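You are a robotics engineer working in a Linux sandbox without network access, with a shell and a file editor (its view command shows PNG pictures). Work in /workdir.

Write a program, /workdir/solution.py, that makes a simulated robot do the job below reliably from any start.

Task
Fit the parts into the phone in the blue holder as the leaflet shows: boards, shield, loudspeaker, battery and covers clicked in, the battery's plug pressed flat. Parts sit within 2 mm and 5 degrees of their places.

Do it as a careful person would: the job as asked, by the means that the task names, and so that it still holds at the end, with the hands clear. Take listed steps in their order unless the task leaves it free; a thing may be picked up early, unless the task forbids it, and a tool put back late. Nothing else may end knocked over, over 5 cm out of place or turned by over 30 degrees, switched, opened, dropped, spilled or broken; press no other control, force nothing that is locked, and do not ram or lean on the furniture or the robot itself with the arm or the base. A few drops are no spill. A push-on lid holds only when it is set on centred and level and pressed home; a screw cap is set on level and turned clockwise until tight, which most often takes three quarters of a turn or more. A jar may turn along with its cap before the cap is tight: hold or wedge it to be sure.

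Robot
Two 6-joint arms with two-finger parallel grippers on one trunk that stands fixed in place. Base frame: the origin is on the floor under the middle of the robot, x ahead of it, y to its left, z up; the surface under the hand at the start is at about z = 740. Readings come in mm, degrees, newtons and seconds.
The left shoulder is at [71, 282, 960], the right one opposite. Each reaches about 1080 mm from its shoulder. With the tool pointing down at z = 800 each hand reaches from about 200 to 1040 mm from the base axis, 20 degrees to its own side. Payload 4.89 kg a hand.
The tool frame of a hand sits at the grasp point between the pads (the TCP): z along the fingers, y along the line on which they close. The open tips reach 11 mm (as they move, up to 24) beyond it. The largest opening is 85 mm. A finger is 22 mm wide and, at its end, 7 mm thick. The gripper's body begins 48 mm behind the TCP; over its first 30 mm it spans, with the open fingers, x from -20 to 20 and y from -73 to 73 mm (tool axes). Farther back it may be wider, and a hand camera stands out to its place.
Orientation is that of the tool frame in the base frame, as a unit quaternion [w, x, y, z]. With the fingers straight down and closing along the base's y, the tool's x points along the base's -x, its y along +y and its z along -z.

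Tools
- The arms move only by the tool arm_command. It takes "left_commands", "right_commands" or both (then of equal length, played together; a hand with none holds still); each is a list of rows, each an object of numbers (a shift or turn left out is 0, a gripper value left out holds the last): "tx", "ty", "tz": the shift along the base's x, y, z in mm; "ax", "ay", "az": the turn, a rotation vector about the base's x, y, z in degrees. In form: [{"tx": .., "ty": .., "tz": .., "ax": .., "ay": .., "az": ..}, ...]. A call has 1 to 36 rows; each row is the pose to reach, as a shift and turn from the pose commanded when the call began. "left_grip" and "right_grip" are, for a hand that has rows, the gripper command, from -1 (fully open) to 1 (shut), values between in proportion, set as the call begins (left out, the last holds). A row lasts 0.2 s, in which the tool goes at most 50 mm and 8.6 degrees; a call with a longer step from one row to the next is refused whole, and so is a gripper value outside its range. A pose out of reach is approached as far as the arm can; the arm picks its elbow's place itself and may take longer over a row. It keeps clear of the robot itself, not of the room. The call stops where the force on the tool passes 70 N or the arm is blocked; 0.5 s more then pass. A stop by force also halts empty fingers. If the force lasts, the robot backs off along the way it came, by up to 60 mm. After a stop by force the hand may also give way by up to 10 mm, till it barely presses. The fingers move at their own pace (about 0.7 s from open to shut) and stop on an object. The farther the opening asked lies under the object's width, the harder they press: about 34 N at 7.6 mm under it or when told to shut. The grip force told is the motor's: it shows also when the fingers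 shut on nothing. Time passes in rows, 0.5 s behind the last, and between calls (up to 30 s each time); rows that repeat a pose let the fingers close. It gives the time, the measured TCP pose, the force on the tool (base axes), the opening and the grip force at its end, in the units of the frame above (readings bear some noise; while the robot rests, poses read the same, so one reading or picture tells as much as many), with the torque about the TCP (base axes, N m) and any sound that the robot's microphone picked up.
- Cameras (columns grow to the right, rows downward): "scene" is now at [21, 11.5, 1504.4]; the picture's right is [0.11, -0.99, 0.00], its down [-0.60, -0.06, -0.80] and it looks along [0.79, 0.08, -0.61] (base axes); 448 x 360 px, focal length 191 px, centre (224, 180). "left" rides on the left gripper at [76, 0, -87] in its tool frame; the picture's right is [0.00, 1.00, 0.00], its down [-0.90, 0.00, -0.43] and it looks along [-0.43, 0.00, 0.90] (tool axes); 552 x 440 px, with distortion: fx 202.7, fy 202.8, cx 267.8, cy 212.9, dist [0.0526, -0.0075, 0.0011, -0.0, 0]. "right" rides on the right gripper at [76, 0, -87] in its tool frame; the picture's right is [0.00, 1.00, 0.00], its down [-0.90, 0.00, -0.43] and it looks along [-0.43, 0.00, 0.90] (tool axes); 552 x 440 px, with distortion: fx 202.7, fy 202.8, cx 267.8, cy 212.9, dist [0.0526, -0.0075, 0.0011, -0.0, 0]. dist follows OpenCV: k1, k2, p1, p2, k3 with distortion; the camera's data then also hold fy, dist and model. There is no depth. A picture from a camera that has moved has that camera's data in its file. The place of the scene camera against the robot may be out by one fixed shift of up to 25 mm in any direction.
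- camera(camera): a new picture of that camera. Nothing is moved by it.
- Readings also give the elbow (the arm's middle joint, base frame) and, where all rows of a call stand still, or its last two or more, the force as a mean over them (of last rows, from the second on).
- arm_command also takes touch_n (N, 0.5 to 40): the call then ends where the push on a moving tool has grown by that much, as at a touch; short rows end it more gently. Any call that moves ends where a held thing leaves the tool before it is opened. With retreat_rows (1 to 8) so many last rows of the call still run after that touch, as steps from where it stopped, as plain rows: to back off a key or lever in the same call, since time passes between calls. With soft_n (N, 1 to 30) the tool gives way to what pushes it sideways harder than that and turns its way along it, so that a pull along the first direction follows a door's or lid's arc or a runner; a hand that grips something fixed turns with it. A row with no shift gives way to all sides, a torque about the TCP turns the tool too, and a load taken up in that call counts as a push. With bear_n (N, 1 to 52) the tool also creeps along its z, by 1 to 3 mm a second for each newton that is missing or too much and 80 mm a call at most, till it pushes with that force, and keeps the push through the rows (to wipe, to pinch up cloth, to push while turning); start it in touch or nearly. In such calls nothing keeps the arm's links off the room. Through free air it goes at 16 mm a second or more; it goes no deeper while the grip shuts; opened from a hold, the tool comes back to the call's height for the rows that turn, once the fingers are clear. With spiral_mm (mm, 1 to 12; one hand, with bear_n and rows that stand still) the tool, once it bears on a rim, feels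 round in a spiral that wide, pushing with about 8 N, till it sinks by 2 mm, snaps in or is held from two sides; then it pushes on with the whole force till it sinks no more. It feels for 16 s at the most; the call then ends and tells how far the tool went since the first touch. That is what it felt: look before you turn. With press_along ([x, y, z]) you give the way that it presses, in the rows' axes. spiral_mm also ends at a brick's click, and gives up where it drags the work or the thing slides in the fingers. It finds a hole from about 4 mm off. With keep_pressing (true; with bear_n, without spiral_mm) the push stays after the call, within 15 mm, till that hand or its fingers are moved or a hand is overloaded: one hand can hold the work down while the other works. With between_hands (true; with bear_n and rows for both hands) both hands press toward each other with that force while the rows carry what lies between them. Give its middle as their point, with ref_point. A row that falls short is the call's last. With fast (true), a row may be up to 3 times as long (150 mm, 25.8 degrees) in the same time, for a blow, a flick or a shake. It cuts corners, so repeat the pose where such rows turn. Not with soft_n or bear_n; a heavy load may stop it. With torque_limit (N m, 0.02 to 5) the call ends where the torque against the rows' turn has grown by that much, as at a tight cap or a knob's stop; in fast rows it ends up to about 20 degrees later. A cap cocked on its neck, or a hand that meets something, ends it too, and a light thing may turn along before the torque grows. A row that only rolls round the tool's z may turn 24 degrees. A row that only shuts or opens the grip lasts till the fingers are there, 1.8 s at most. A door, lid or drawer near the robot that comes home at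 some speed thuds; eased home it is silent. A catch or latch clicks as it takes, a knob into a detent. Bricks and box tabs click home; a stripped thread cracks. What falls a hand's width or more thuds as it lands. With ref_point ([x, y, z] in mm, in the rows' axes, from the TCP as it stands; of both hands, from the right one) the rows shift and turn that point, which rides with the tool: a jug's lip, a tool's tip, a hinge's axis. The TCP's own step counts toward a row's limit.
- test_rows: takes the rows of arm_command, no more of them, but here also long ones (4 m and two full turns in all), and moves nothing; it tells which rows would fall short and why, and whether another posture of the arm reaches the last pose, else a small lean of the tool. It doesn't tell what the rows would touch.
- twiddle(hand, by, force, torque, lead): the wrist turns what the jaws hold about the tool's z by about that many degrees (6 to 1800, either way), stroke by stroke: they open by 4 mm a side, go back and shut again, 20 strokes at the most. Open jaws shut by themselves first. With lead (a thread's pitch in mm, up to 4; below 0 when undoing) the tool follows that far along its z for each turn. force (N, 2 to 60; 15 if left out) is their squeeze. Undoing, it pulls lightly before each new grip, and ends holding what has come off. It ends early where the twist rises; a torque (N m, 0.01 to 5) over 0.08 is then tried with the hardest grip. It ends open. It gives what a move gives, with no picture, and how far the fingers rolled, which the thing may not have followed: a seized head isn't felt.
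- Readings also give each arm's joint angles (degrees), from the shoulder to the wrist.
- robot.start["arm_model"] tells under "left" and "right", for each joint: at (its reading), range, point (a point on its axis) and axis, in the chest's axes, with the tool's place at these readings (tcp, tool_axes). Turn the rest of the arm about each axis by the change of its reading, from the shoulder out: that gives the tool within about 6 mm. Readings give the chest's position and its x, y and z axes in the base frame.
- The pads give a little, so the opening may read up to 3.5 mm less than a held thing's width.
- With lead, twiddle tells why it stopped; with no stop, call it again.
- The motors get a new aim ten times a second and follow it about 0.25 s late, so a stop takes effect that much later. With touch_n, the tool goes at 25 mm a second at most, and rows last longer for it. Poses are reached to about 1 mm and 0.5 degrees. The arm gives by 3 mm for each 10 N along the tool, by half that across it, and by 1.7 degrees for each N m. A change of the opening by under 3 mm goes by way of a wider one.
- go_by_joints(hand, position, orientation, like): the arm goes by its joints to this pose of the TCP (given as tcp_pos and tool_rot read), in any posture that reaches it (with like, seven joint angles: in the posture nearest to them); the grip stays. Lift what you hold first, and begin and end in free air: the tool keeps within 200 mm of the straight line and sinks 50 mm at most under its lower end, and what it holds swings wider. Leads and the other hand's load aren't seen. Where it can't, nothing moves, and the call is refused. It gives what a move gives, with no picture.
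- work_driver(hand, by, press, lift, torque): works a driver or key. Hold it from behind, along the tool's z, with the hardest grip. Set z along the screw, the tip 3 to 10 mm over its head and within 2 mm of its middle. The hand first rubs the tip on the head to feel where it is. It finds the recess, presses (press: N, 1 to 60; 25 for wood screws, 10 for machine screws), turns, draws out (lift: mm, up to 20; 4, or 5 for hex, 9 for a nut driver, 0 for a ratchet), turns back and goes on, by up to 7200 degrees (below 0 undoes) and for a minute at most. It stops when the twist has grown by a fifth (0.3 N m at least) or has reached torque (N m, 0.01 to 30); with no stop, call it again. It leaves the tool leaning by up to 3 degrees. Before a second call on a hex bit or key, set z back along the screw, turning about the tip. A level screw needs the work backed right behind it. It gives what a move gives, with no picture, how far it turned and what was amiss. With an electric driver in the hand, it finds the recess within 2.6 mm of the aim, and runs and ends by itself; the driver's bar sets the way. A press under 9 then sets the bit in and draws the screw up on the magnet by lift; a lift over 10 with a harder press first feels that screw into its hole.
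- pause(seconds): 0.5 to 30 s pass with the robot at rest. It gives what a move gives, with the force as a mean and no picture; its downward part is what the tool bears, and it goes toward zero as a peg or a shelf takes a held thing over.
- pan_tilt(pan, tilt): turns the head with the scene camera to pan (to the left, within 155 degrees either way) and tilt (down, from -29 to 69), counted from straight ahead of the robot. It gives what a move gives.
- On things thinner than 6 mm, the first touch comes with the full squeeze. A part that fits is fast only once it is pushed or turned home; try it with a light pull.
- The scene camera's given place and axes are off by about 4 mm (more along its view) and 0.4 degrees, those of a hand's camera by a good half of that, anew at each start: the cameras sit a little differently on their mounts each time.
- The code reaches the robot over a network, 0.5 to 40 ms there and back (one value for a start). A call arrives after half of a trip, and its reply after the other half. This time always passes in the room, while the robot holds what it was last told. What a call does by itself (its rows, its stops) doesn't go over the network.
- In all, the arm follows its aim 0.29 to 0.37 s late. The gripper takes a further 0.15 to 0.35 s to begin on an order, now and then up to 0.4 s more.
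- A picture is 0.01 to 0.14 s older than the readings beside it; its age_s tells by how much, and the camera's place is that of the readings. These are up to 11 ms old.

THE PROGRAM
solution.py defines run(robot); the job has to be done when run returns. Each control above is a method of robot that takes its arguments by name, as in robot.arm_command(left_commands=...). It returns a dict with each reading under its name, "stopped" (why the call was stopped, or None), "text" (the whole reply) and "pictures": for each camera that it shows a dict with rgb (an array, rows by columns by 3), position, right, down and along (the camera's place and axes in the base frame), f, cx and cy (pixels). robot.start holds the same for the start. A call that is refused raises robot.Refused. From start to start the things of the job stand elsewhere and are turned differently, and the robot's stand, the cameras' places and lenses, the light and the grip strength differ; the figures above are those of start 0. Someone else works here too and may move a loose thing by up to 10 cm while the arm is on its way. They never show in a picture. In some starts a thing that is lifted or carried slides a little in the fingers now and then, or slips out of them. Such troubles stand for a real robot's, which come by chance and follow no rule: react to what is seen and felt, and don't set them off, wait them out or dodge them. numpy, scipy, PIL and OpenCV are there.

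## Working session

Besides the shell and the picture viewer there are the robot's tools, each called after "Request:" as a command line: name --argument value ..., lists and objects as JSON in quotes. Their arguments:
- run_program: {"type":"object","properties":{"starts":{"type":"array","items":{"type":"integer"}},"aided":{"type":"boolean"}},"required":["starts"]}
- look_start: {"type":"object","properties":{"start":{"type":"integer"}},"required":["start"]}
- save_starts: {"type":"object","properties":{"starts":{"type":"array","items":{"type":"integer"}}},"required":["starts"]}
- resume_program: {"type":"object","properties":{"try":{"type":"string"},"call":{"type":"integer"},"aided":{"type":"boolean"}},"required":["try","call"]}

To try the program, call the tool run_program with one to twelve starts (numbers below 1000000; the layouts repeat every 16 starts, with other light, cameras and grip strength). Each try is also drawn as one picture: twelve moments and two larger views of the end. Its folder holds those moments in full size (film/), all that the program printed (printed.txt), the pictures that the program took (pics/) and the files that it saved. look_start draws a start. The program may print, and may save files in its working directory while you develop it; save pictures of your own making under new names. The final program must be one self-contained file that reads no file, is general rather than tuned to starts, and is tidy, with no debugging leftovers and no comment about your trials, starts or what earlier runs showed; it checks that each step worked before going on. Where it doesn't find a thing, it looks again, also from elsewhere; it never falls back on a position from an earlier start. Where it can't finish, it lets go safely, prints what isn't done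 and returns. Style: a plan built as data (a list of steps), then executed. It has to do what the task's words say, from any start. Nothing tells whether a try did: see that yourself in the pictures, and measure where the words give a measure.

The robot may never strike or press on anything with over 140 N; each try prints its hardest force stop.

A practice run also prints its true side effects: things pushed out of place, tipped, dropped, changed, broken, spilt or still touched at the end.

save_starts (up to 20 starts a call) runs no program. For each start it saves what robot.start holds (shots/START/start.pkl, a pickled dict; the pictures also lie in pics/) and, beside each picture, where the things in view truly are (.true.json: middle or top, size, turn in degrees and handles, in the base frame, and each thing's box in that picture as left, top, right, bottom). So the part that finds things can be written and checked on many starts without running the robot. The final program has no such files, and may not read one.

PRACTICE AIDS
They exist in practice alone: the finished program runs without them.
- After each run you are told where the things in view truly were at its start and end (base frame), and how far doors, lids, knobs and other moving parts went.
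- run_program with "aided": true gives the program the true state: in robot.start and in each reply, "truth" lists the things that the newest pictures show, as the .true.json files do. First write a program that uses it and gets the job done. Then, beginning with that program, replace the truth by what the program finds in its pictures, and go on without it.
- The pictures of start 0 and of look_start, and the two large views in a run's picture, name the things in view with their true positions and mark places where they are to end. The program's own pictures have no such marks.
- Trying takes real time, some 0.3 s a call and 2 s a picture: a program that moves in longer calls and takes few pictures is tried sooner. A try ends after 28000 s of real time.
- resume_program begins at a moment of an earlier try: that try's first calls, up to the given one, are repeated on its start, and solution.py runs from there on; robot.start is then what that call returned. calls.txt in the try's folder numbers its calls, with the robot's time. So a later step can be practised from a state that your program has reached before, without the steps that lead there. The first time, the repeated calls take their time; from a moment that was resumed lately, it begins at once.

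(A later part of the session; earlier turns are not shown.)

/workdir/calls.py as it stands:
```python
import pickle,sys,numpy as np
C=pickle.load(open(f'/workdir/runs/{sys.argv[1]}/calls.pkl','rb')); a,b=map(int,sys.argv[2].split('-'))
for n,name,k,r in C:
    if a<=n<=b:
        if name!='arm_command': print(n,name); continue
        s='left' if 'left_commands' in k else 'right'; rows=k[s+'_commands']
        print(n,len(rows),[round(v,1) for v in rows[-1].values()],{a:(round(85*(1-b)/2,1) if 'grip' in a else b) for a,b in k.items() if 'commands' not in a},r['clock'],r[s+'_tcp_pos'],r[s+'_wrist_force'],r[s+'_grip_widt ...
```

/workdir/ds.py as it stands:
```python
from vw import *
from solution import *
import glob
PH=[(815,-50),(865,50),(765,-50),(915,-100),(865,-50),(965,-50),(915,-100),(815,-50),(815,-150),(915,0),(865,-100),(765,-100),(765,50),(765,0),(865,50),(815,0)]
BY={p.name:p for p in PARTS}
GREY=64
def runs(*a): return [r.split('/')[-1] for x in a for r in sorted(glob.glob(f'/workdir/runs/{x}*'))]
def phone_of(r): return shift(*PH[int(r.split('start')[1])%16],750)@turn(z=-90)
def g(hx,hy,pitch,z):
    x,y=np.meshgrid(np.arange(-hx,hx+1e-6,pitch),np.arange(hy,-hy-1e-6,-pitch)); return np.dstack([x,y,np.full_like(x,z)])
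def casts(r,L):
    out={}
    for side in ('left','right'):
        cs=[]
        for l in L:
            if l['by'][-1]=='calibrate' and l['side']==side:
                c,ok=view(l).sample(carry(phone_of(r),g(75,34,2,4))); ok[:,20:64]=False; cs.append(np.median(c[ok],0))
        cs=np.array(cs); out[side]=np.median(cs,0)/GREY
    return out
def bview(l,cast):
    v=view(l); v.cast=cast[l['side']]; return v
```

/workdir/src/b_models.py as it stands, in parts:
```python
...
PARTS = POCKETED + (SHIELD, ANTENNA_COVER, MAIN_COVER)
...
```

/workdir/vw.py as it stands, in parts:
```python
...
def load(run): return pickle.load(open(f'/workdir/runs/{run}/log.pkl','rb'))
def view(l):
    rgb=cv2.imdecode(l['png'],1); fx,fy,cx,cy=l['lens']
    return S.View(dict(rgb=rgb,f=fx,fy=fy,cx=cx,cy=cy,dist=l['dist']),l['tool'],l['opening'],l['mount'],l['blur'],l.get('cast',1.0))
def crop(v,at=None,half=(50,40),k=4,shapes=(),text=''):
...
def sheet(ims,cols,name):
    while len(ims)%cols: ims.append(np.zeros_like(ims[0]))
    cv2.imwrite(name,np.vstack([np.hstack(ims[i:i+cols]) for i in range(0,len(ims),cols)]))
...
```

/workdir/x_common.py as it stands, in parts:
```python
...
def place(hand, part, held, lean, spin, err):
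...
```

```bash
cd /workdir && for s in 37; do echo == $s; grep -v '^$' runs/017_start$s/printed.txt | cut -c1-150 | head -150; done
```

```text
== 37
[28] CALIB  left [965.2 -50.2 750. ] -90.1 tilt 0 blur 0.85 cast [1.59 1.5  1.28]
[54] CALIB  right [965.1 -50.2 750. ] -90.0 tilt 0 blur 0.93 cast [1.01 0.96 0.8 ]
[54] PARTS  12 boards [('[870.1 198.8 745. ] 180.0 tilt 0', 198, 178), ('[ 932.5 -287.6  745. ] 21.3 tilt 0', 200, 180)] wrong ['white antenna cover']
[60] SEE front camera 0.30 [797.2 141.4 752. ] 2.6 tilt 0 T[798, 142, 754] -86 tilt 0 [752, 756]
[60] GRASP front camera left lean 30 head 3 span 8.5 rise -5.9 cost 1.5 home
The front camera: it is no longer there. Looking again.
[69] SEE front camera 0.30 [797.2 141.5 752. ] 6.1 tilt 0 T[798, 142, 754] -86 tilt 0 [752, 756]
[69] GRASP front camera left lean 30 head 6 span 8.5 rise -5.9 cost 1.5 home
The front camera: it is no longer there. Looking again.
[78] SEE front camera 0.28 [797.2 141.4 752. ] 5.0 tilt 0 T[798, 142, 754] -86 tilt 0 [752, 756]
[78] GRASP front camera left lean 30 head 5 span 8.5 rise -5.9 cost 1.5 home
The front camera: it is no longer there. Looking again.
[87] SEE front camera 0.27 [797.2 141.5 752. ] 5.0 tilt 0 T[798, 142, 754] -86 tilt 0 [752, 756]
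[87] GRASP front camera left lean 30 head 5 span 8.5 rise -5.9 cost 1.5 home
The front camera: it is no longer there. Looking again.
[96] SEE front camera 0.31 [797.1 141.4 752. ] 3.1 tilt 0 T[798, 142, 754] -86 tilt 0 [752, 756]
[96] GRASP front camera left lean 30 head 3 span 8.5 rise -5.9 cost 1.5 home
The front camera: it is no longer there. Looking again.
[105] SEE front camera 0.29 [797.  141.2 752. ] 6.7 tilt 0 T[798, 142, 754] -86 tilt 0 [752, 756]
[105] GRASP front camera left lean 30 head 7 span 8.5 rise -5.9 cost 1.5 home
[116] HELD front camera [-0.78  0.    0.45] w 8.7 F 16.2 T[798, 141, 766] -86 tilt 1 [764, 768]
[118] HELD front camera [ 0.7  0.  -0.4] w 8.7 F 16.2 T[990, 25, 766] -93 tilt 1 [764, 768]
[128] SEE front camera 0.11 off [ 0.02 -0.7   0.   -2.67] tilt 0 T[989, 24, 755] -90 tilt 0 [753, 757]
[134] PRESS front camera True 
[139] SEE earpiece 0.45 [797.6 261.6 752. ] 84.9 tilt 0 T[798, 262, 754] -95 tilt 0 [752, 756]
[139] GRASP earpiece left lean 24 head -5 span 7 rise -6.1 cost 1.2 home
[147] HELD earpiece [-0.25  0.    0.11] w 6.8 F 6.2 T[798, 262, 766] -95 tilt 0 [764, 767]
[149] HELD earpiece [-0.02  0.    0.01] w 6.8 F 7.0 T[969, 25, 766] -90 tilt 0 [764, 768]
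[161] SEE earpiece 0.44 off [-0.51 -1.15  0.45  0.52] tilt 4 T[968, 26, 755] -89 tilt 0 [753, 757]
[166] PRESS earpiece True 
[171] SEE wide camera 0.48 [857.5 261.5 752. ] 83.4 tilt 0 T[858, 262, 755] -98 tilt 0 [752, 757]
[171] GRASP wide camera left lean 20 head -7 span 11 rise -6.9 cost 1.0 home
[179] HELD wide camera [ 0.31  0.   -0.11] w 11.2 F 7.9 T[857, 262, 766] -98 tilt 0 [764, 769]
[181] HELD wide camera [ 0.1  -0.   -0.03] w 11.2 F 8.1 T[940, 1, 767] -91 tilt 0 [764, 769]
[190] SEE wide camera 0.45 off [-0.   -0.91  0.   -0.42] tilt 0 T[938, 1, 756] -90 tilt 0 [753, 758] PHONE [-0.85  0.6   0.    0.    0.   -0.19]
[195] PRESS wide camera True 
[200] SEE main camera 0.36 [797.2 199.4 752. ] 5.7 tilt 0 T[798, 200, 755] -84 tilt 0 [752, 757] PHONE [-0.85  0.6   0.    0.    0.   -0.19]
[200] GRASP main camera left lean 16 head 6 span 14 rise -7.3 cost 0.8 home
[211] HELD main camera [-0.28  0.    0.08] w 14.2 F 8.8 T[798, 199, 766] -84 tilt 0 [764, 769]
[213] HELD main camera [ 0.41  0.   -0.12] w 14.2 F 8.6 T[939, 22, 766] -90 tilt 0 [763, 769]
[227] SEE main camera 0.52 off [0.21 0.03 0.   0.67] tilt 0 T[939, 20, 756] -90 tilt 0 [753, 759] PHONE [-0.85  0.6   0.    0.    0.   -0.19]
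[232] PRESS main camera True 
[237] SEE main board 0.55 [857.8 203.4 752. ] -87.3 tilt 0 T[858, 204, 754] -87 tilt 0 [752, 755] PHONE [-0.85  0.6   0.    0.    0.   -0.19]
[237] GRASP main board left lean 28 head 3 span 32 rise -6.0 cost 1.4 home
[247] HELD main board [-0.3   0.    0.16] w 31.9 F 6.4 T[857, 204, 766] -87 tilt 0 [764, 767]
[249] HELD main board [-0.06  0.    0.03] w 31.9 F 6.5 T[972, 3, 766] -90 tilt 0 [764, 767]
[261] SEE main board 0.51 off [0.38 0.35 1.71 0.09] tilt 0 T[972, 3, 756] -90 tilt 0 [754, 758] PHONE [-0.85  0.6   0.    0.    0.   -0.19]
   # 264 ['heard: snap']
[266] PRESS main board True snap
[271] SEE copper shield  0.37 [856.7 141.4 752. ] 86.0 tilt 0 T[858, 142, 752] -94 tilt 0 [751, 753] PHONE [-0.85  0.6   0.    0.    0.   -0.19]
[271] GRASP copper shield  left lean 28 head -4 span 19.8 rise -4.7 cost 1.4 home
[279] HELD copper shield  [-0.41  0.    0.22] w 20.2 F 8.5 T[858, 141, 765] -94 tilt 0 [764, 766]
[281] HELD copper shield  [-0.35  0.    0.18] w 20.2 F 8.3 T[975, 8, 766] -90 tilt 0 [765, 767]
[290] SEE copper shield  0.64 off [ 0.25  0.8   1.2  -2.89] tilt 0 T[975, 7, 758] -93 tilt 0 [757, 759] PHONE [-0.85  0.6   0.    0.    0.   -0.19]
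   # 293 ['heard: snap']
[295] PRESS copper shield  True snap
[300] SEE vibration moto 0.50 [929.4 149.3 752. ] 0.0 tilt 0 T[930, 149, 754] -90 tilt 0 [752, 756] PHONE [-0.85  0.6   0.    0.    0.   -0.19]
[300] GRASP vibration moto right lean 36 head 30 span 10 rise -6.3 cost 1.8 home
[318] HELD vibration moto [-0.47 -0.    0.34] w 9.9 F 8.5 T[931, 149, 765] -90 tilt 0 [763, 767]
[320] HELD vibration moto [ 0.32  0.   -0.23] w 9.9 F 7.8 T[990, -114, 765] -120 tilt 0 [764, 767]
[338] SEE vibration moto 0.52 off [-0.12  0.49  0.    0.  ] tilt 0 T[991, -116, 755] -133 tilt 0 [753, 757] PHONE [-0.85  0.6   0.    0.    0.   -0.19
[345] PRESS vibration moto True 
[350] SEE charging board 0.37 [ 974.5 -271.4  752. ] -64.0 tilt 0 T[975, -271, 754] -64 tilt 0 [752, 756] PHONE [-0.85  0.6   0.    0.    0.   -0.19]
[350] GRASP charging board right lean 14 head 26 span 22 rise -6.0 cost 0.7 home
[362] HELD charging board [ 0.14  0.   -0.04] w 21.8 F 8.3 T[974, -271, 766] -64 tilt 1 [764, 768]
[364] HELD charging board [ 0.11 -0.   -0.03] w 21.8 F 8.7 T[971, -115, 766] -90 tilt 0 [764, 768]
[375] SEE charging board 0.46 off [-0.56  0.73  0.   -0.33] tilt 0 T[970, -116, 757] -90 tilt 0 [754, 759] PHONE [-0.11 -0.05  0.    0.    0.    0.1 ]
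   # 381 ['heard: snap']
[383] PRESS charging board True snap
[388] SEE loudspeaker bo 0.60 [ 954.7 -219.9  752. ] -74.8 tilt 0 T[955, -220, 754] -75 tilt 0 [752, 757] PHONE [-0.11 -0.05  0.    0.    0.    0.1 ]
[388] GRASP loudspeaker bo right lean 8 head 15 span 22 rise -7.8 cost 0.4 home
[397] HELD loudspeaker bo [ 0.49 -0.   -0.07] w 21.8 F 6.7 T[954, -221, 766] -75 tilt 0 [764, 768]
[399] HELD loudspeaker bo [-0.09  0.    0.01] w 21.8 F 5.9 T[945, -117, 766] -90 tilt 0 [764, 769]
[416] SEE loudspeaker bo 0.62 off [ 0.22 -0.06  0.    0.16] tilt 0 T[942, -117, 757] -90 tilt 0 [754, 759] PHONE [-0.11 -0.05  0.    0.    0.    0.1 ]
   # 426 ['heard: snap']
[428] PRESS loudspeaker bo True snap
[434] SEE white antenna  0.01 [927.7 267.4 744.6] -91.9 tilt 0 T[996, -326, 752] -65 tilt 0 [750, 753] PHONE [-0.11 -0.05  0.    0.    0.    0.1 ]
[450] SEE white antenna  0.31 [ 995.5 -325.7  752. ] -64.8 tilt 0 T[996, -326, 752] -65 tilt 0 [750, 753] PHONE [-0.11 -0.05  0.    0.    0.    0.1 ]
[450] GRASP white antenna  right lean 16 head 25 span 24 rise -4.0 cost 0.8 home
[479] HELD white antenna  [-0.47 -0.    0.13] w 24.1 F 8.2 T[996, -325, 764] -65 tilt 0 [762, 765]
[481] HELD white antenna  [ 0.14  0.   -0.04] w 24.1 F 7.6 T[979, -116, 766] -90 tilt 1 [764, 767]
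[504] SEE white antenna  0.54 off [0.21 1.51 1.65 0.47] tilt 0 T[979, -116, 759] -90 tilt 0 [757, 760] PHONE [-0.11 -0.05  0.    0.    0.    0.1 ]
   # 522 ['heard: snap']
[524] PRESS white antenna  True snap
[530] SEE yellow-edged p 0.36 [ 874.9 -290.5  752. ] -66.5 tilt 0 T[875, -291, 754] -67 tilt 0 [752, 756] PHONE [-0.11 -0.05  0.    0.    0.    0.1 ]
[530] GRASP yellow-edged p right lean 14 head 24 span 84 rise -7.6 cost 2.3 home
   # 569 ['stopped in row 4 (right hand): the held thing left the tool']
The yellow-edged phone battery: stopped in row 4 (right hand): the held thing left the tool. Looking again.
[578] SEE yellow-edged p 0.35 [ 879.2 -297.7  752. ] -67.0 tilt 0 T[879, -298, 754] -67 tilt 0 [752, 756] PHONE [-0.11 -0.05  0.    0.    0.    0.1 ]
[578] GRASP yellow-edged p right lean 14 head 23 span 84 rise -0.6 cost 2.3 home
[586] HELD yellow-edged p [ 0.56  0.   -0.14] w 84.1 F 19.6 T[880, -298, 765] -68 tilt 0 [762, 767]
[588] HELD yellow-edged p [ 0.15  0.   -0.04] w 84.1 F 19.8 T[966, -58, 765] -90 tilt 0 [763, 768]
[599] SEE yellow-edged p 0.49 off [-0.22  0.4   0.    0.12] tilt 0 T[965, -60, 757] -90 tilt 0 [754, 759] PHONE [-0.11 -0.05  0.    0.    0.    0.1 ]
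   # 603 ['heard: snap']
[605] PRESS yellow-edged p True snap
   # 608 ['heard: thud']
[609] PLUG  
[616] SEE main board cov 0.56 [929.7 229.4 752. ] -93.5 tilt 0 T[930, 229, 752] -93 tilt 0 [750, 753] PHONE [-0.11 -0.05  0.    0.    0.    0.1 ]
[616] GRASP main board cov left lean 24 head -3 span 44.4 rise -1.8 cost 2.8 home
The main board cover: it is not in the fingers. Looking again.
[662] SEE main board cov 0.54 [930.6 221.1 752. ] -93.8 tilt 0 T[931, 221, 752] -94 tilt 0 [750, 753] PHONE [-0.11 -0.05  0.    0.    0.    0.1 ]
[662] GRASP main board cov left lean 0 head 86 span 51 rise -4.3 cost 0.0 spare [835.1 -50.3 742. ] -180.0 tilt 0
The main board cover: the fingers closed on nothing. Looking again.
[706] SEE main board cov 0.58 [930.8 221.2 752. ] -93.9 tilt 0 T[931, 221, 752] -94 tilt 0 [750, 753] PHONE [-0.11 -0.05  0.    0.    0.    0.1 ]
[706] GRASP main board cov left lean 0 head 86 span 51 rise -4.3 cost 0.0 spare [835.1 -50.3 742. ] -180.0 tilt 0
The main board cover: the fingers closed on nothing. Looking again.
[750] SEE main board cov 0.57 [930.8 221.2 752. ] -93.9 tilt 0 T[931, 221, 752] -94 tilt 0 [750, 753] PHONE [-0.11 -0.05  0.    0.    0.    0.1 ]
[750] GRASP main board cov left lean 0 head 86 span 51 rise -4.3 cost 0.0 spare [835.1 -50.3 742. ] -180.0 tilt 0
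The main board cover: the fingers closed on nothing. Looking again.
[794] SEE main board cov 0.60 [930.7 221.1 752. ] -93.9 tilt 0 T[931, 221, 752] -94 tilt 0 [750, 753] PHONE [-0.11 -0.05  0.    0.    0.    0.1 ]
[794] GRASP main board cov left lean 0 head 86 span 51 rise -4.3 cost 0.0 spare [835.1 -50.3 742. ] -180.0 tilt 0
The main board cover: the fingers closed on nothing. Looking again.
[838] SEE main board cov 0.59 [930.8 221.2 752. ] -93.9 tilt 0 T[931, 221, 752] -94 tilt 0 [750, 753] PHONE [-0.11 -0.05  0.    0.    0.    0.1 ]
[838] GRASP main board cov left lean 0 head 86 span 51 rise -4.3 cost 0.0 spare [835.1 -50.3 742. ] -180.0 tilt 0
The main board cover: the fingers closed on nothing. Looking again.
[882] SEE main board cov 0.60 [930.8 221.2 752. ] -93.8 tilt 0 T[931, 221, 752] -94 tilt 0 [750, 753] PHONE [-0.11 -0.05  0.    0.    0.    0.1 ]
[882] GRASP main board cov left lean 0 head 86 span 51 rise -4.3 cost 0.0 spare [835.1 -50.3 742. ] -180.0 tilt 0
The main board cover: the fingers closed on nothing. Looking again.
[926] SEE main board cov 0.59 [930.7 221.1 752. ] -94.0 tilt 0 T[931, 221, 752] -94 tilt 0 [750, 753] PHONE [-0.11 -0.05  0.    0.    0.    0.1 ]
[926] GRASP main board cov left lean 0 head 86 span 51 rise -4.3 cost 0.0 spare [835.1 -50.3 742. ] -180.0 tilt 0
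The main board cover: the fingers closed on nothing. Looking again.
[970] SEE main board cov 0.62 [930.7 221.2 752. ] -93.8 tilt 0 T[931, 221, 752] -94 tilt 0 [750, 753] PHONE [-0.11 -0.05  0.    0.    0.    0.1 ]
[970] GRASP main board cov left lean 0 head 86 span 51 rise -4.3 cost 0.0 spare [835.1 -50.3 742. ] -180.0 tilt 0
The main board cover: the fingers closed on nothing. Looking again.
[1014] SEE main board cov 0.62 [930.6 221.1 752. ] -94.0 tilt 0 T[931, 221, 752] -94 tilt 0 [750, 753] PHONE [-0.11 -0.05  0.    0.    0.    0.1 ]
[1014] GRASP main board cov left lean 0 head 86 span 51 rise -4.3 cost 0.0 spare [835.1 -50.3 742. ] -180.0 tilt 0
The main board cover: the fingers closed on nothing. Looking again.
[1058] SEE main board cov 0.61 [930.7 221.2 752. ] -93.7 tilt 0 T[931, 221, 752] -94 tilt 0 [750, 753] PHONE [-0.11 -0.05  0.    0.    0.    0.1 ]
[1058] GRASP main board cov left lean 0 head 86 span 51 rise -4.3 cost 0.0 spare [835.1 -50.3 742. ] -180.0 tilt 0
The main board cover: it is no longer there. Looking again.
[1084] SEE main board cov 0.62 [930.8 221.1 752. ] -94.0 tilt 0 T[931, 221, 752] -94 tilt 0 [750, 753] PHONE [-0.11 -0.05  0.    0.    0.    0.1 ]
[1084] GRASP main board cov left lean 0 head 86 span 51 rise -4.3 cost 0.0 spare [835.1 -50.3 742. ] -180.0 tilt 0
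The main board cover: it is no longer there. Looking again.
[1110] SEE main board cov 0.61 [930.7 221.2 752. ] -94.0 tilt 0 T[931, 221, 752] -94 tilt 0 [750, 753] PHONE [-0.11 -0.05  0.    0.    0.    0.1 ]
[1110] GRASP main board cov left lean 0 head 86 span 51 rise -4.3 cost 0.0 spare [835.1 -50.3 742. ] -180.0 tilt 0
The main board cover: it is no longer there. Looking again.
[1136] SEE main board cov 0.59 [930.7 221.2 752. ] -93.9 tilt 0 T[931, 221, 752] -94 tilt 0 [750, 753] PHONE [-0.11 -0.05  0.    0.    0.    0.1 ]
[1136] GRASP main board cov left lean 0 head 86 span 51 rise -4.3 cost 0.0 spare [835.1 -50.3 742. ] -180.0 tilt 0
The main board cover: it is no longer there. Looking again.
Could not fit the main board cover: it is no longer there.
Not done: fit the main board cover.
real 1856 cpu 77
```

```bash
cd /workdir && python3 calls.py 017_start40 366-400 | cut -c1-200; python3 calls.py 017_start37 616-660 | cut -c1-170 | sed -n '1,8p;17,22p;34,45p'; sed -n '/def play/,/def move/p' old/src1/*arm*.py
```

```text
366 4 [0.0, 0.0, 0.0, -0.0, 0.0, 0.0] {'right_grip': 19.5} 526.6 [783.0, -392.5, 775.8] [0.0, -0.5, -0.4] 21.8 9.0  
367 4 [0.0, 0.0, 12.0, -0.0, 0.0, 0.0] {} 528.1 [782.5, -391.4, 788.8] [-1.1, 0.1, -0.7] 21.8 9.1  
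368 camera
369 14 [28.4, 177.7, 10.5, -0.0, 0.0, 2.2] {} 531.6 [810.6, -215.8, 797.8] [0.4, 1.0, -0.1] 21.8 9.4  
370 camera
371 6 [-0.1, 0.1, -12.2, 0.0, -0.0, 0.1] {} 533.6 [810.8, -214.6, 785.6] [0.3, -0.2, -0.1] 21.8 9.4  
372 3 [0.1, -0.2, -0.1, -0.0, -0.0, -0.0] {} 534.9 [810.6, -213.9, 785.9] [0.1, 0.2, -0.8] 21.8 8.9  
373 3 [0.1, -0.2, -0.1, -0.0, -0.0, -0.0] {} 536.1 [811.4, -214.2, 785.7] [-0.5, 0.2, 0.3] 21.8 9.1  
374 3 [0.1, -0.2, -0.1, -0.0, -0.0, -0.0] {} 537.3 [811.7, -214.5, 785.9] [0.3, -0.1, 0.4] 21.8 9.3  
375 3 [0.1, -0.2, -0.1, -0.0, -0.0, -0.0] {} 538.6 [811.7, -215.0, 785.3] [-0.4, 0.1, 0.5] 21.8 8.9  
376 3 [0.1, -0.1, -0.1, -0.0, -0.0, -0.0] {} 539.8 [811.6, -215.2, 785.3] [-0.4, -0.7, -0.1] 21.8 9.4  
377 3 [0.1, -0.1, -0.1, -0.0, -0.0, -0.0] {} 541.1 [811.7, -215.1, 785.5] [-0.3, -0.1, 0.2] 21.8 8.6  
378 3 [0.1, -0.1, -0.1, -0.0, -0.0, -0.0] {} 542.3 [812.5, -215.3, 785.4] [0.3, 0.7, 0.7] 21.8 9.0  
379 3 [0.1, -0.1, -0.1, -0.0, -0.0, -0.0] {} 543.6 [812.6, -215.2, 785.1] [0.4, 0.1, -0.2] 21.8 9.7  
380 3 [0.1, -0.1, -0.1, -0.0, -0.0, -0.0] {} 544.8 [812.6, -214.9, 785.3] [-0.1, 0.3, -0.3] 21.8 8.7  
381 3 [0.1, -0.2, -0.1, -0.0, -0.0, -0.0] {} 546.0 [812.5, -215.0, 784.5] [0.2, 0.5, 1.1] 21.8 9.0  
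382 3 [0.1, -0.1, -0.1, -0.0, -0.0, -0.0] {} 547.3 [812.6, -215.3, 785.1] [0.0, -0.3, 0.0] 21.8 9.3  
383 3 [0.1, -0.1, -0.1, -0.0, -0.0, -0.0] {} 548.5 [812.9, -215.8, 784.2] [-0.3, 0.1, -0.2] 21.8 9.5  
384 3 [0.1, -0.0, -0.1, -0.0, -0.0, -0.0] {} 549.8 [813.0, -215.4, 784.6] [-0.2, -0.2, -0.5] 21.8 9.1  
385 3 [0.1, -0.1, -0.1, -0.0, -0.0, -0.0] {} 551.0 [812.7, -214.6, 784.6] [0.1, 0.0, -0.2] 21.8 9.1  
386 3 [0.1, -0.2, -0.1, -0.0, -0.0, -0.0] {} 552.3 [812.8, -215.7, 784.7] [0.3, 0.0, 0.1] 21.8 9.2  
387 4 [0.0, 0.0, 0.0, -0.0, -0.0, -0.0] {'right_grip': 26.0} 553.9 [812.8, -215.7, 784.7] [-0.1, 0.0, 0.3] 26.3 0.0  
388 2 [0.0, 0.0, 8.0, -0.0, -0.0, -0.0] {} 555.0 [813.0, -216.5, 792.9] [-0.8, 1.1, 0.0] 26.3 0.0  
389 1 [0.0, 0.0, 8.3, -0.0, -0.0, -0.0] {} 555.8 [812.4, -216.2, 801.4] [-0.9, 0.7, -0.4] 26.3 0.2  
390 6 [4.1, -68.2, 6.4, 0.0, -0.0, -0.5] {'right_grip': 62.0} 557.6 [817.3, -284.0, 808.2] [-1.2, -0.4, 0.5] 62.6 0.0  
391 camera
392 7 [0.0, 70.0, -5.0, 0.0, 0.0, 0.0] {'right_grip': 62.0} 559.7 [817.4, -214.2, 802.6] [0.0, -0.1, -0.4] 62.6 0.1  
393 camera
394 7 [-4.0, -2.8, 0.8, -0.3, -20.0, -1.9] {'right_grip': 0.0} 565.8 [813.6, -216.9, 802.6] [0.2, -0.2, -0.8] 0.2 23.5  
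395 4 [0.0, 0.0, -9.0, -0.0, -0.0, -0.0] {} 567.3 [813.7, -215.9, 794.1] [-0.5, 0.2, -0.4] 0.2 23.7  
396 3 [0.1, -0.2, -0.1, -0.0, -0.0, -0.0] {} 568.5 [813.5, -217.5, 794.1] [0.4, 0.3, 0.0] 0.2 23.4  
397 3 [0.1, -0.2, -0.1, -0.0, -0.0, -0.0] {} 569.8 [813.3, -217.8, 794.0] [-0.6, -0.3, -0.3] 0.2 23.2  
398 3 [0.1, -0.2, -0.1, -0.0, -0.0, -0.0] {} 571.0 [813.2, -217.7, 793.9] [1.0, -0.1, -0.5] 0.2 23.5  
399 3 [0.1, -0.2, -0.1, -0.0, -0.0, -0.0] {} 572.2 [813.2, -217.9, 793.9] [0.2, 0.1, -0.6] 0.2 23.0  
400 3 [0.1, -0.2, -0.1, -0.0, -0.0, -0.0] {} 573.5 [813.4, -218.0, 793.3] [-0.2, 0.9, 0.8] 0.2 23.1  
616 camera
617 1 [0.0, 0.0, 5.9, 0.0, 0.0, 0.0] {} 928.1 [934.0, 230.0, 801.8] [1.3, -0.1, 0.9] 85.1 0.0  
618 7 [-18.9, 0.6, -9.8, -0.7, -24.0, -3.4] {'left_grip': 50.4} 930.2 [915.6, 230.5, 791.8] [-0.6, -0.1, 0.3] 50.1 0.0  
619 4 [0.0, 0.0, -8.5, 0.0, 0.0, 0.0] {} 931.7 [915.6, 230.4, 783.4] [-0.3, -0.2, -0.1] 50.1 0.0  
620 3 [-0.1, -0.0, -0.1, 0.0, 0.0, 0.0] {} 933.0 [914.4, 230.4, 783.2] [-0.4, 0.0, -0.1] 50.1 0.1  
621 3 [-0.1, -0.0, -0.1, 0.0, 0.0, 0.0] {} 934.3 [914.1, 230.1, 782.9] [0.2, -0.7, -0.1] 50.1 0.0  
622 3 [-0.1, 0.0, -0.1, 0.0, 0.0, 0.0] {} 935.6 [914.9, 230.8, 783.1] [0.4, -0.3, 1.8] 50.1 0.1  
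623 3 [-0.1, -0.1, -0.1, 0.0, 0.0, 0.0] {} 936.9 [914.9, 230.8, 783.3] [0.4, -0.7, 0.9] 50.1 0.0  
632 3 [-0.1, -0.1, -0.1, 0.0, 0.0, 0.0] {} 948.5 [914.8, 230.2, 781.9] [0.6, 0.4, 0.6] 50.1 0.1  
633 3 [-0.1, 0.0, -0.1, 0.0, 0.0, 0.0] {} 949.8 [914.1, 229.9, 781.9] [0.0, -0.3, 0.3] 50.1 0.1  
634 3 [-0.1, 0.1, -0.1, 0.0, 0.0, 0.0] {} 951.1 [913.9, 229.7, 781.9] [1.2, -0.4, -0.1] 50.1 0.0  
635 camera
636 6 [2.2, -0.1, -3.3, -0.0, 0.0, 0.0] {'touch_n': 2.0} 953.1 [916.0, 229.8, 779.2] [-1.4, -0.2, 0.4] 50.1 0.1  
637 3 [-0.1, 0.1, -0.1, -0.0, -0.0, -0.0] {} 954.4 [916.1, 229.8, 779.4] [-0.8, 0.5, 0.5] 50.1 0.0  
649 3 [-0.1, -0.0, -0.1, 0.0, 0.0, 0.0] {} 969.9 [914.5, 230.9, 777.2] [-0.2, 0.8, 0.6] 50.1 0.1  
650 3 [-0.1, -0.1, -0.1, 0.0, 0.0, 0.0] {} 971.2 [914.1, 229.8, 777.4] [-0.5, -0.1, 0.6] 50.1 0.0  
651 3 [-0.1, 0.1, -0.1, 0.0, 0.0, 0.0] {} 972.5 [914.2, 230.3, 776.6] [-0.2, -0.6, -0.3] 50.1 0.0  
652 2 [0.0, 0.0, 0.0, 0.0, 0.0, 0.0] {'left_grip': 46.4} 974.2 [914.2, 230.3, 776.7] [-0.6, -0.4, -0.1] 45.6 0.0  
653 4 [0.0, 0.0, 0.0, 0.0, 0.0, 0.0] {'left_grip': 41.9} 976.0 [914.2, 230.3, 776.7] [-0.2, 0.0, 0.3] 42.9 1.6  
654 4 [0.0, 0.0, 12.0, 0.0, 0.0, 0.0] {} 977.5 [914.9, 229.4, 789.3] [0.3, -0.1, -0.1] 42.9 1.4  
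655 camera
656 3 [0.0, 0.0, 10.0, -0.0, 0.0, 0.0] {} 978.9 [915.0, 230.2, 799.1] [1.1, -0.3, 0.6] 42.9 1.1  
657 1 [0.0, 0.0, 6.5, -0.0, 0.0, 0.0] {} 979.8 [915.2, 230.3, 805.6] [-0.2, 0.3, -0.5] 42.9 0.4  
658 7 [17.3, -71.2, -3.4, 0.7, 22.0, 3.4] {'left_grip': 84.4} 981.9 [931.7, 158.2, 802.4] [-0.2, 0.5, 0.4] 85.1 0.1  
659 camera
660 1 [0.0, 0.0, 1.3, 0.0, -0.0, 0.0] {} 982.8 [931.9, 158.2, 803.5] [-0.5, 0.0, -0.1] 85.1 0.1  
    def play(self, poses, opening=None, **options):
        """Runs through poses, one a row. Tells whether it got to the end of them."""
        if opening is not None:
            options[f"{self.side}_grip"] = float(np.clip(1 - 2 * opening / WIDEST, -1, 1))
        for first in range(0, len(poses), 36):
            batch = poses[first:first + 36]
            rows = [dict(zip(ROW_KEYS, map(float, gap(self.aim, pose)))) for pose in batch]
            self.reply = self.robot.arm_command(**{f"{self.side}_commands": rows}, **options)
            if self.reply["stopped"] or "out of reach" in self.reply["text"]:
                self.aim = self.pose
                return False
            self.aim = batch[-1]
        return True

    def line(self, start, end, step):
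        way = gap(start, end)
        rows = int(max(1, np.ceil(norm(way[:3]) / step), np.ceil(norm(way[3:]) / 8)))
        return [moved(start, way * (i + 1) / rows) for i in range(rows)]

    def move(self, *stops, step=35.0, rest=0, **options):
```

```bash
cd /workdir && cat > d17.py <<'E'
import pickle,sys,numpy as np
from scipy.spatial.transform import Rotation as R
np.set_printoptions(precision=1,suppress=True)
C=pickle.load(open(f'/workdir/runs/{sys.argv[1]}/calls.pkl','rb'))
for s in ('left','right'):
    aim=None; last=None; errs=[]
    for n,name,k,r in C:
        if name!='arm_command': continue
        p=np.array(r[s+'_tcp_pos'])
        if s+'_commands' in k:
            row=k[s+'_commands'][-1]; d=np.array([row['tx'],row['ty'],row['tz']])
            if aim is None: aim=p.copy()
            elif r['stopped']:
                aim=aim+d*((p-aim)@d/(d@d)); print(s,n,'touch; mean err before',np.mean(errs[-12:],0) if errs else None); errs=[]
            else: aim=aim+d; errs.append(p-aim)
        elif last is not None and np.abs(p-last).max()>0.05: print(s,n,'idle moved',p-last,(r['stopped'] or '')[:40])
        last=p
E
python3 d17.py 017_start40 | head -70
```

```text
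left 30 idle moved [ 0.4 -0.4  0.2] 
left 31 idle moved [ 0.3 -0.3 -0.1] 
left 47 idle moved [ 0.1 -0.1  0. ] 
left 49 idle moved [-0.2  0.4  0. ] 
left 51 idle moved [ 0.1 -0.2  0. ] 
left 53 idle moved [-0.1  0.2  0. ] 
left 55 idle moved [ 0.1 -0.3  0. ] 
left 83 touch; mean err before [-0.5 -1.8  2. ]
left 121 touch; mean err before [-0.6 -1.7  1.3]
left 154 touch; mean err before [-0.5 -1.8 -0. ]
left 183 touch; mean err before [-0.7 -2.   0.5]
left 219 touch; mean err before [-0.8 -1.5  0.2]
left 248 touch; mean err before [-0.4 -1.5  0.3]
left 257 idle moved [ 0.4 -0.4  0. ] 
left 259 idle moved [0.  0.1 0. ] 
left 268 idle moved [-0.1  0.   0. ] 
left 269 idle moved [0.1 0.  0. ] 
left 274 idle moved [-0.1  0.   0. ] 
left 275 idle moved [0.1 0.  0. ] 
left 281 idle moved [-0.2  0.1  0.1] 
left 283 idle moved [0.1 0.  0. ] 
left 287 idle moved [-0.1  0.   0. ] 
left 288 idle moved [0.1 0.  0. ] 
left 289 idle moved [-0.1  0.   0. ] 
left 290 idle moved [0.1 0.  0. ] 
left 292 idle moved [-0.1  0.   0. ] 
left 293 idle moved [0.1 0.  0. ] 
left 297 idle moved [-0.1  0.   0. ] 
left 298 idle moved [0.1 0.  0. ] 
left 301 idle moved [ 0.  -0.1  0. ] 
left 302 idle moved [-0.3  0.2  0.2] 
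left 304 idle moved [-0.1  0.1  0. ] 
left 306 idle moved [ 0.1 -0.1  0. ] 
left 307 idle moved [ 0.   0.1 -0.1] 
left 308 idle moved [-0.1  0.   0. ] 
left 309 idle moved [ 0.1 -0.1  0. ] 
left 310 idle moved [0.  0.1 0. ] 
left 315 idle moved [-0.1  0.   0. ] 
left 316 idle moved [0.1 0.  0.1] 
left 317 idle moved [ 0.  -0.1 -0.1] 
left 318 idle moved [0.  0.1 0. ] 
left 320 idle moved [ 0.  -0.1  0.1] 
left 321 idle moved [ 0.   0.1 -0.1] 
left 322 idle moved [0.  0.  0.1] 
left 324 idle moved [-0.1  0.   0. ] 
left 325 idle moved [ 0.1 -0.1 -0.1] 
left 327 idle moved [0.  0.1 0. ] 
left 338 idle moved [-0.1  0.1  0. ] 
left 339 idle moved [ 0.1 -0.1  0. ] 
left 340 idle moved [0.  0.1 0. ] 
left 341 idle moved [ 0.  -0.1  0. ] 
left 350 idle moved [0.  0.1 0. ] 
left 351 idle moved [ 0.  -0.1  0. ] 
left 369 idle moved [ 0.1 -0.2  0.1] 
left 371 idle moved [-0.1  0.1  0. ] 
left 372 idle moved [ 0.   0.  -0.1] 
left 373 idle moved [0.  0.  0.1] 
left 374 idle moved [ 0.   0.  -0.1] 
left 375 idle moved [0.  0.  0.1] 
left 380 idle moved [ 0.   0.  -0.1] 
left 382 idle moved [0.  0.  0.1] 
left 383 idle moved [ 0.   0.  -0.1] 
left 385 idle moved [0.  0.  0.1] 
left 388 idle moved [ 0.1 -0.1  0. ] 
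left 389 idle moved [-0.1  0.1  0. ] 
left 390 idle moved [ 0.  -0.1  0. ] 
left 392 idle moved [0.1 0.  0. ] 
left 394 idle moved [-0.1  0.   0. ] 
left 395 idle moved [0.  0.1 0. ] 
left 407 idle moved [0.1 0.  0. ] Exception ignored on flushing sys.stdout:
BrokenPipeError: [Errno 32] Broken pipe
```

```bash
cd /workdir && cat > d17.py <<'E'
import pickle,sys,numpy as np
np.set_printoptions(precision=1,suppress=True)
for run in sys.argv[1:]:
  C=pickle.load(open(f'/workdir/runs/{run}/calls.pkl','rb'))
  for s in ('left','right'):
    aim=None; errs=[]; out=[]; idle=0
    def flush(n,why):
        global errs
        if len(errs)>3: out.append(f"{n}{why}{np.median(errs,0)}")
        errs=[]
    for n,name,k,r in C[:700]:
        if name!='arm_command': continue
        p=np.array(r[s+'_tcp_pos'])
        if s+'_commands' in k:
            row=k[s+'_commands'][-1]; d=np.array([row['tx'],row['ty'],row['tz']])
            if aim is None: aim=p.copy()
            elif r['stopped']:
                aim=aim+d*((p-aim)@d/(d@d)); flush(n,'T')
            else: aim=aim+d; errs.append(p-aim)
        else: flush(n,'IDLE')
    print(run,s,*out)
E
python3 d17.py 017_start40 017_start32 017_start37; python3 calls.py 017_start40 1-3; python3 calls.py 017_start40 28-32;python3 calls.py 017_start40 254-264
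```

```text
017_start40 left 30IDLE[-0.9 -1.8  1.9] 83T[-0.5 -1.8  1.8] 121T[-0.5 -1.9  0.8] 154T[-0.3 -1.9  0.1] 183T[-0.3 -2.   0.3] 219T[-0.7 -1.6  0.4] 248T[-0.5 -1.3  0.3] 257IDLE[-0.6 -2.3  0.1]
017_start40 right 56IDLE[ 0.8  1.  -0.2] 323T[-1.6  2.   0.2]
017_start32 left 30IDLE[-1.2 -0.7 -0.5] 87T[-1.2 -0.7 -0.3] 124T[-1.  -0.9 -0.2] 159T[-0.8 -0.7 -0. ] 193T[-1.  -0.4 -0.1] 231T[-1.  -0.4 -0. ] 267T[-1.  -0.3  0.4] 302T[-0.5 -0.6  0.4] 545T[-1.9  0.1 -1.3]
017_start32 right 56IDLE[-0.1  0.5  1.2] 380T[-1.   1.7 -2.2] 415T[-1.1  1.2  0.6] 449T[-0.9  1.1  0.2] 492T[-1.1  1.2  0.9] 500IDLE[-0.6  1.1  0.3]
017_start37 left 30IDLE[ 1.3  0.2 -0.5] 132T[ 1.5  0.2 -0.4] 164T[ 1.6  0.3 -0.2] 193T[1.5 0.5 0.2] 230T[ 1.4  0.5 -0.3] 264T[1.4 0.5 0.2] 293T[1.5 0.5 0.3] 302IDLE[1.7 0.3 1.8] 446IDLE[ 2.6 -1.   2.6]
017_start37 right 56IDLE[-0.   0.5 -2.2] 343T[ 1.   0.6 -2.8] 381T[ 1.2  0.7 -0.3] 426T[ 1.6  0.2 -0. ] 522T[ 3.1  0.6 -0. ] 550T[5.  0.2 1.7] 569T[5.1 0.5 3.2] 603T[nan nan nan] 611IDLE[nan nan nan]
1 7 [-19.9, -187.4, -94.4, 0.0, -0.0, 0.0] {} 2.1 [538.7, -441.0, 990.5] [0.0, -0.2, 0.4] 85.2 0.1  
2 5 [46.7, -144.0, -107.4, 0.0, -0.0, 0.0] {} 3.9 [660.5, 101.9, 928.3] [0.6, 0.2, 0.5] 85.1 0.0  
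3 9 [97.2, -100.0, 20.6, 0.0, -15.0, 0.0] {'left_grip': 85.0} 6.3 [756.7, 0.2, 950.8] [-0.2, -0.1, -0.2] 85.1 0.1  
28 camera
29 14 [-314.9, 380.1, 129.0, 0.0, 0.0, 0.0] {} 42.6 [539.6, 438.9, 989.8] [0.5, 0.6, 0.9] 85.1 0.0  
30 9 [120.0, 340.0, -60.0, 0.0, 0.0, 0.0] {} 45.2 [659.4, -101.6, 930.8] [-1.4, 0.5, -0.2] 85.2 0.1  
31 11 [184.6, -70.4, -99.0, 0.0, 0.0, 9.0] {'right_grip': 85.0} 48.1 [842.8, -169.9, 831.1] [-0.6, -0.7, 0.0] 85.2 0.1  
32 camera
254 7 [0.0, 70.0, -5.0, 0.0, 0.0, 0.0] {'left_grip': 50.0} 373.7 [794.8, 26.1, 799.9] [-1.0, -0.5, 0.0] 49.7 0.3  
255 camera
256 15 [-254.9, 412.1, 189.2, 0.0, 0.0, 0.0] {} 377.8 [536.7, 439.1, 990.8] [0.1, -0.3, 0.3] 49.7 0.1  
257 9 [120.0, 340.0, -60.0, 0.0, 0.0, 0.0] {} 381.1 [656.3, -99.1, 929.0] [-0.7, -0.4, -0.5] 85.2 0.0  
258 10 [131.4, 127.3, -140.2, 0.0, 0.0, -0.0] {'right_grip': 16.0} 384.6 [790.3, 27.6, 790.9] [1.0, 0.6, -0.2] 15.8 0.1  
259 4 [0.0, 0.0, -8.5, 0.0, 0.0, 0.0] {} 386.1 [788.9, 28.0, 782.0] [-0.2, -0.5, 0.0] 15.8 0.1  
260 3 [0.1, -0.1, -0.1, 0.0, 0.0, 0.0] {} 387.3 [790.0, 28.1, 782.2] [-0.6, 1.1, -0.3] 15.8 0.0  
261 3 [0.1, -0.1, -0.1, 0.0, 0.0, 0.0] {} 388.5 [789.9, 27.9, 782.2] [-0.1, 0.5, -0.2] 15.8 0.0  
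262 3 [0.1, -0.1, -0.1, 0.0, 0.0, 0.0] {} 389.8 [789.9, 28.7, 781.2] [-0.4, 0.6, 0.6] 15.8 0.0  
263 3 [0.1, -0.1, 0.0, 0.0, 0.0, 0.0] {} 391.0 [790.8, 27.7, 781.0] [-0.3, -0.5, -0.8] 15.8 0.1  
264 camera/workdir/d17.py:18: RuntimeWarning: invalid value encountered in scalar divide
  aim=aim+d*((p-aim)@d/(d@d)); flush(n,'T')
```

```bash
cd /workdir && cat > d18.py <<'E'
from ds import *
ims=[]
for r,ns in (('017_start34',(70,72)),('017_start33',(115,117)),('017_start35',(159,161)),('017_start32',(68,70)),('017_start37',(63,64,65,116,118,128))):
    for l in load(r):
        if l['n'] in ns: ims.append(crop(view(l),half=(40,32),k=5,text=f"{r} {l['n']} {l['by'][-1]}"))
sheet(ims,4,'pics/v.png')
E
python3 d18.py
```

```text
(no output)
```

View /workdir/pics/v.png

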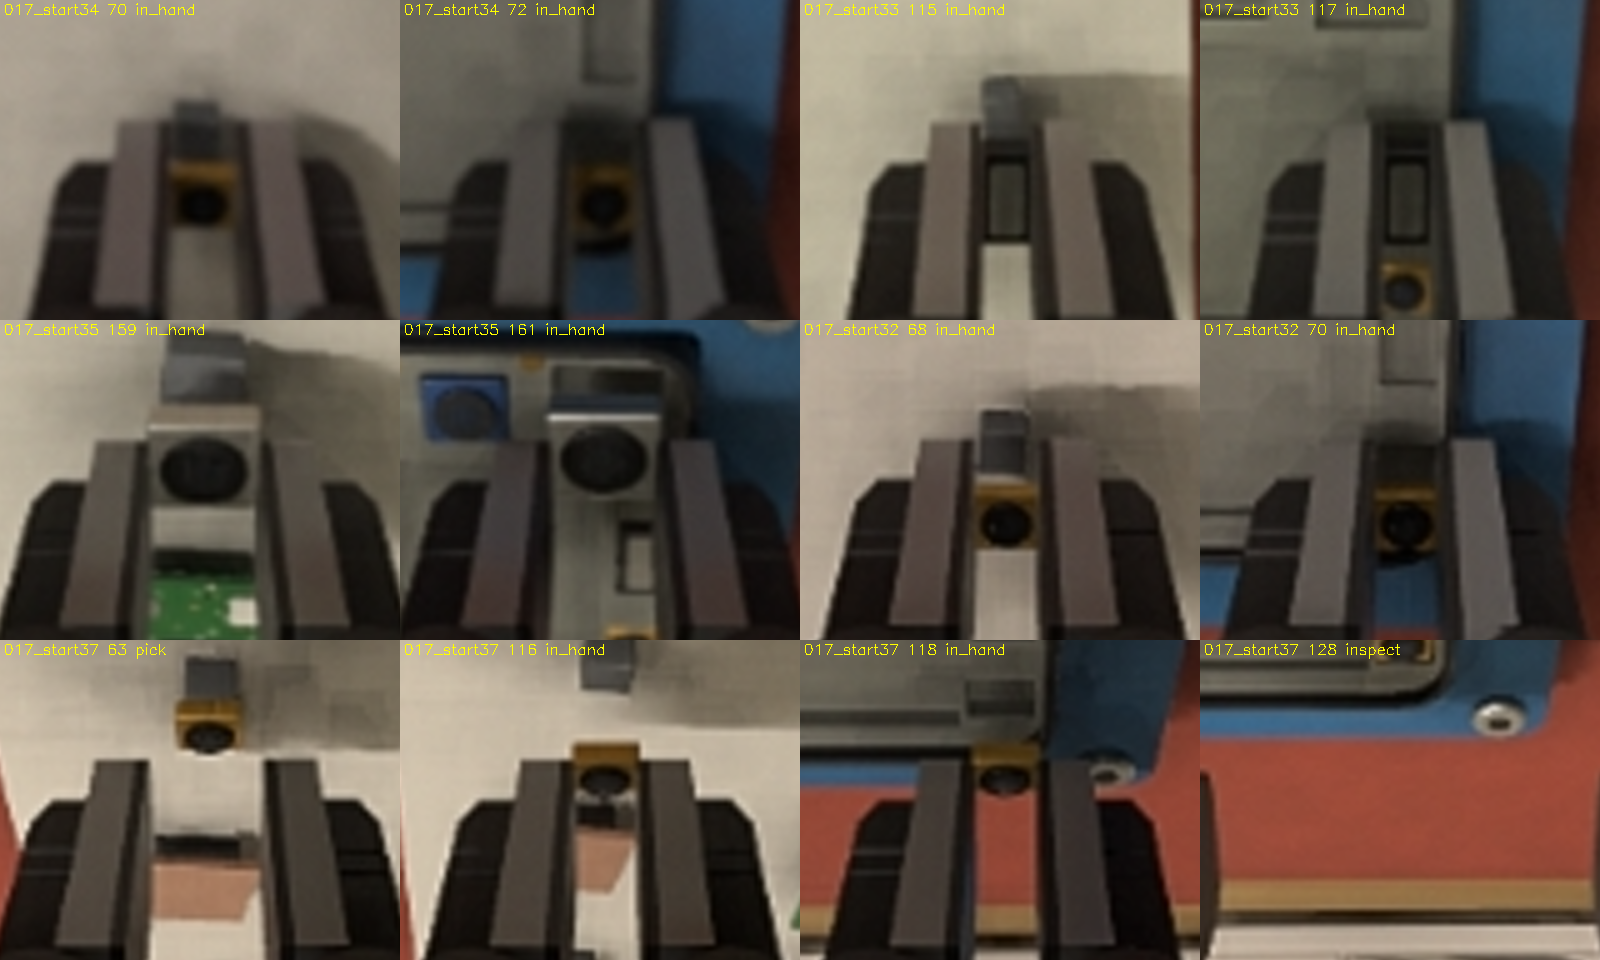

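```bash
cd /workdir && cat > d19.py <<'E'
from ds import *
import collections
Y=collections.defaultdict(list)
for r in runs('011','012','013','014','015','017'):
    try: L=load(r)
    except Exception: continue
    ph=phone_of(r); s=[]
    for l in L:
        t=l['truth'].get('empty phone frame')
        if t:
            k=(t['centre'][0]-ph[0,3],t['centre'][1]-ph[1,3],t['yaw']+90)
            if not s or s[-1][1]!=k: s.append((l['n'],k))
    if len(s)>1: print(r,[(n,*map(float,k)) for n,k in s])
    for p in PARTS:
        t=L[-1]['truth'].get(p.name)
        if t:
            o=(inv(ph)@np.r_[t['centre'],1])[:2]-p.place[:2]
            if norm(o)<3: Y[p.name].append((int(t['yaw']+90),round(float(norm(o)),1)))
for k,v in Y.items(): print(k,[a for a,b in v] if 'motor' not in k else '',max(b for a,b in v))
E
python3 d19.py
```

```text
Traceback (most recent call last):
  File "/workdir/d19.py", line 15, in <module>
    t=L[-1]['truth'].get(p.name)
      ~^^^^
IndexError: list index out of range
```

```bash
cd /workdir && sed -i 's/try: L=load(r)/try: L=load(r); L[0]/' d19.py && python3 d19.py; python3 - <<'E'
from ds import *
for r in runs('015','017'):
    L=load(r); print(r,[ (l['n'],l['truth'].get('empty phone frame',{}).get('centre')) for l in L[-1:]])
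E
```

```text
014_start12 [(2, 0.0, 0.0, 0.0), (349, 0.0, -1.0, 0.0), (378, 0.0, 0.0, 0.0)]
014_start13 [(2, 0.0, 0.0, 0.0), (275, 0.0, -1.0, 0.0), (289, 0.0, 0.0, 0.0)]
014_start15 [(2, 0.0, 0.0, 0.0), (296, 0.0, -2.0, 0.0), (310, 0.0, -3.0, 0.0), (331, 0.0, -7.0, 0.0), (340, 0.0, -5.0, 0.0), (371, 0.0, -8.0, 0.0), (395, 0.0, -9.0, 0.0), (399, 0.0, -10.0, 0.0)]
014_start3 [(4, 0.0, 0.0, 0.0), (386, 0.0, -1.0, 0.0), (407, 0.0, 0.0, 0.0)]
014_start4 [(2, 0.0, 0.0, 0.0), (114, 0.0, -1.0, 0.0), (165, 0.0, 0.0, 0.0)]
017_start32 [(4, 0.0, 0.0, 0.0), (308, 0.0, -1.0, 0.0), (385, 0.0, 0.0, 0.0)]
017_start37 [(4, 0.0, 0.0, 0.0), (596, 0.0, -1.0, 0.0)]
front camera [0, 0, 0, 0, 0, 0, -2, 0, 0, -1] 1.0
earpiece [0, 0, 0, 0, 1, 0, 0, 1, 0] 1.1
wide camera [1, 0, 0, -15, 0, 0, 0, 0, 0] 1.4
main camera [0, 0, 0, 0, 1, 0, 0, 0] 1.0
main board [0, -1, 1, 0, 0, 0, -1] 1.1
vibration motor  1.1
charging board [-1, 0, -1, 0, 0, 0, 0] 0.0
loudspeaker box [0, 0, 1, 0, 0, 0] 1.0
yellow-edged phone battery [0, 0, 0, 0, 0, 0, 0] 1.0
copper shield can [1, -2, 5, 1, 0, -1, -3, 0] 1.1
white antenna cover [-1, 0, -2, 0, 2, 1] 1.2
main board cover [1, 0, 1, -1, 3] 0.1
015_start13 [(209, [765.0, 0.0, 754.0])]
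015_start15 [(206, [815.0, 0.0, 754.0])]
015_start28 [(203, [765.0, 50.0, 754.0])]
015_start29 [(212, [765.0, 0.0, 754.0])]
015_start3 [(178, [915.0, -100.0, 754.0])]
015_start31 [(205, [815.0, 0.0, 754.0])]
017_start32 [(541, [815.0, -50.0, 754.0])]
017_start33 [(198, [865.0, 50.0, 754.0])]
017_start34 [(151, [765.0, -50.0, 754.0])]
017_start35 [(243, [915.0, -100.0, 754.0])]
017_start37 [(1155, [965.0, -51.0, 754.0])]
017_start40 [(586, [815.0, -150.0, 754.0])]
```

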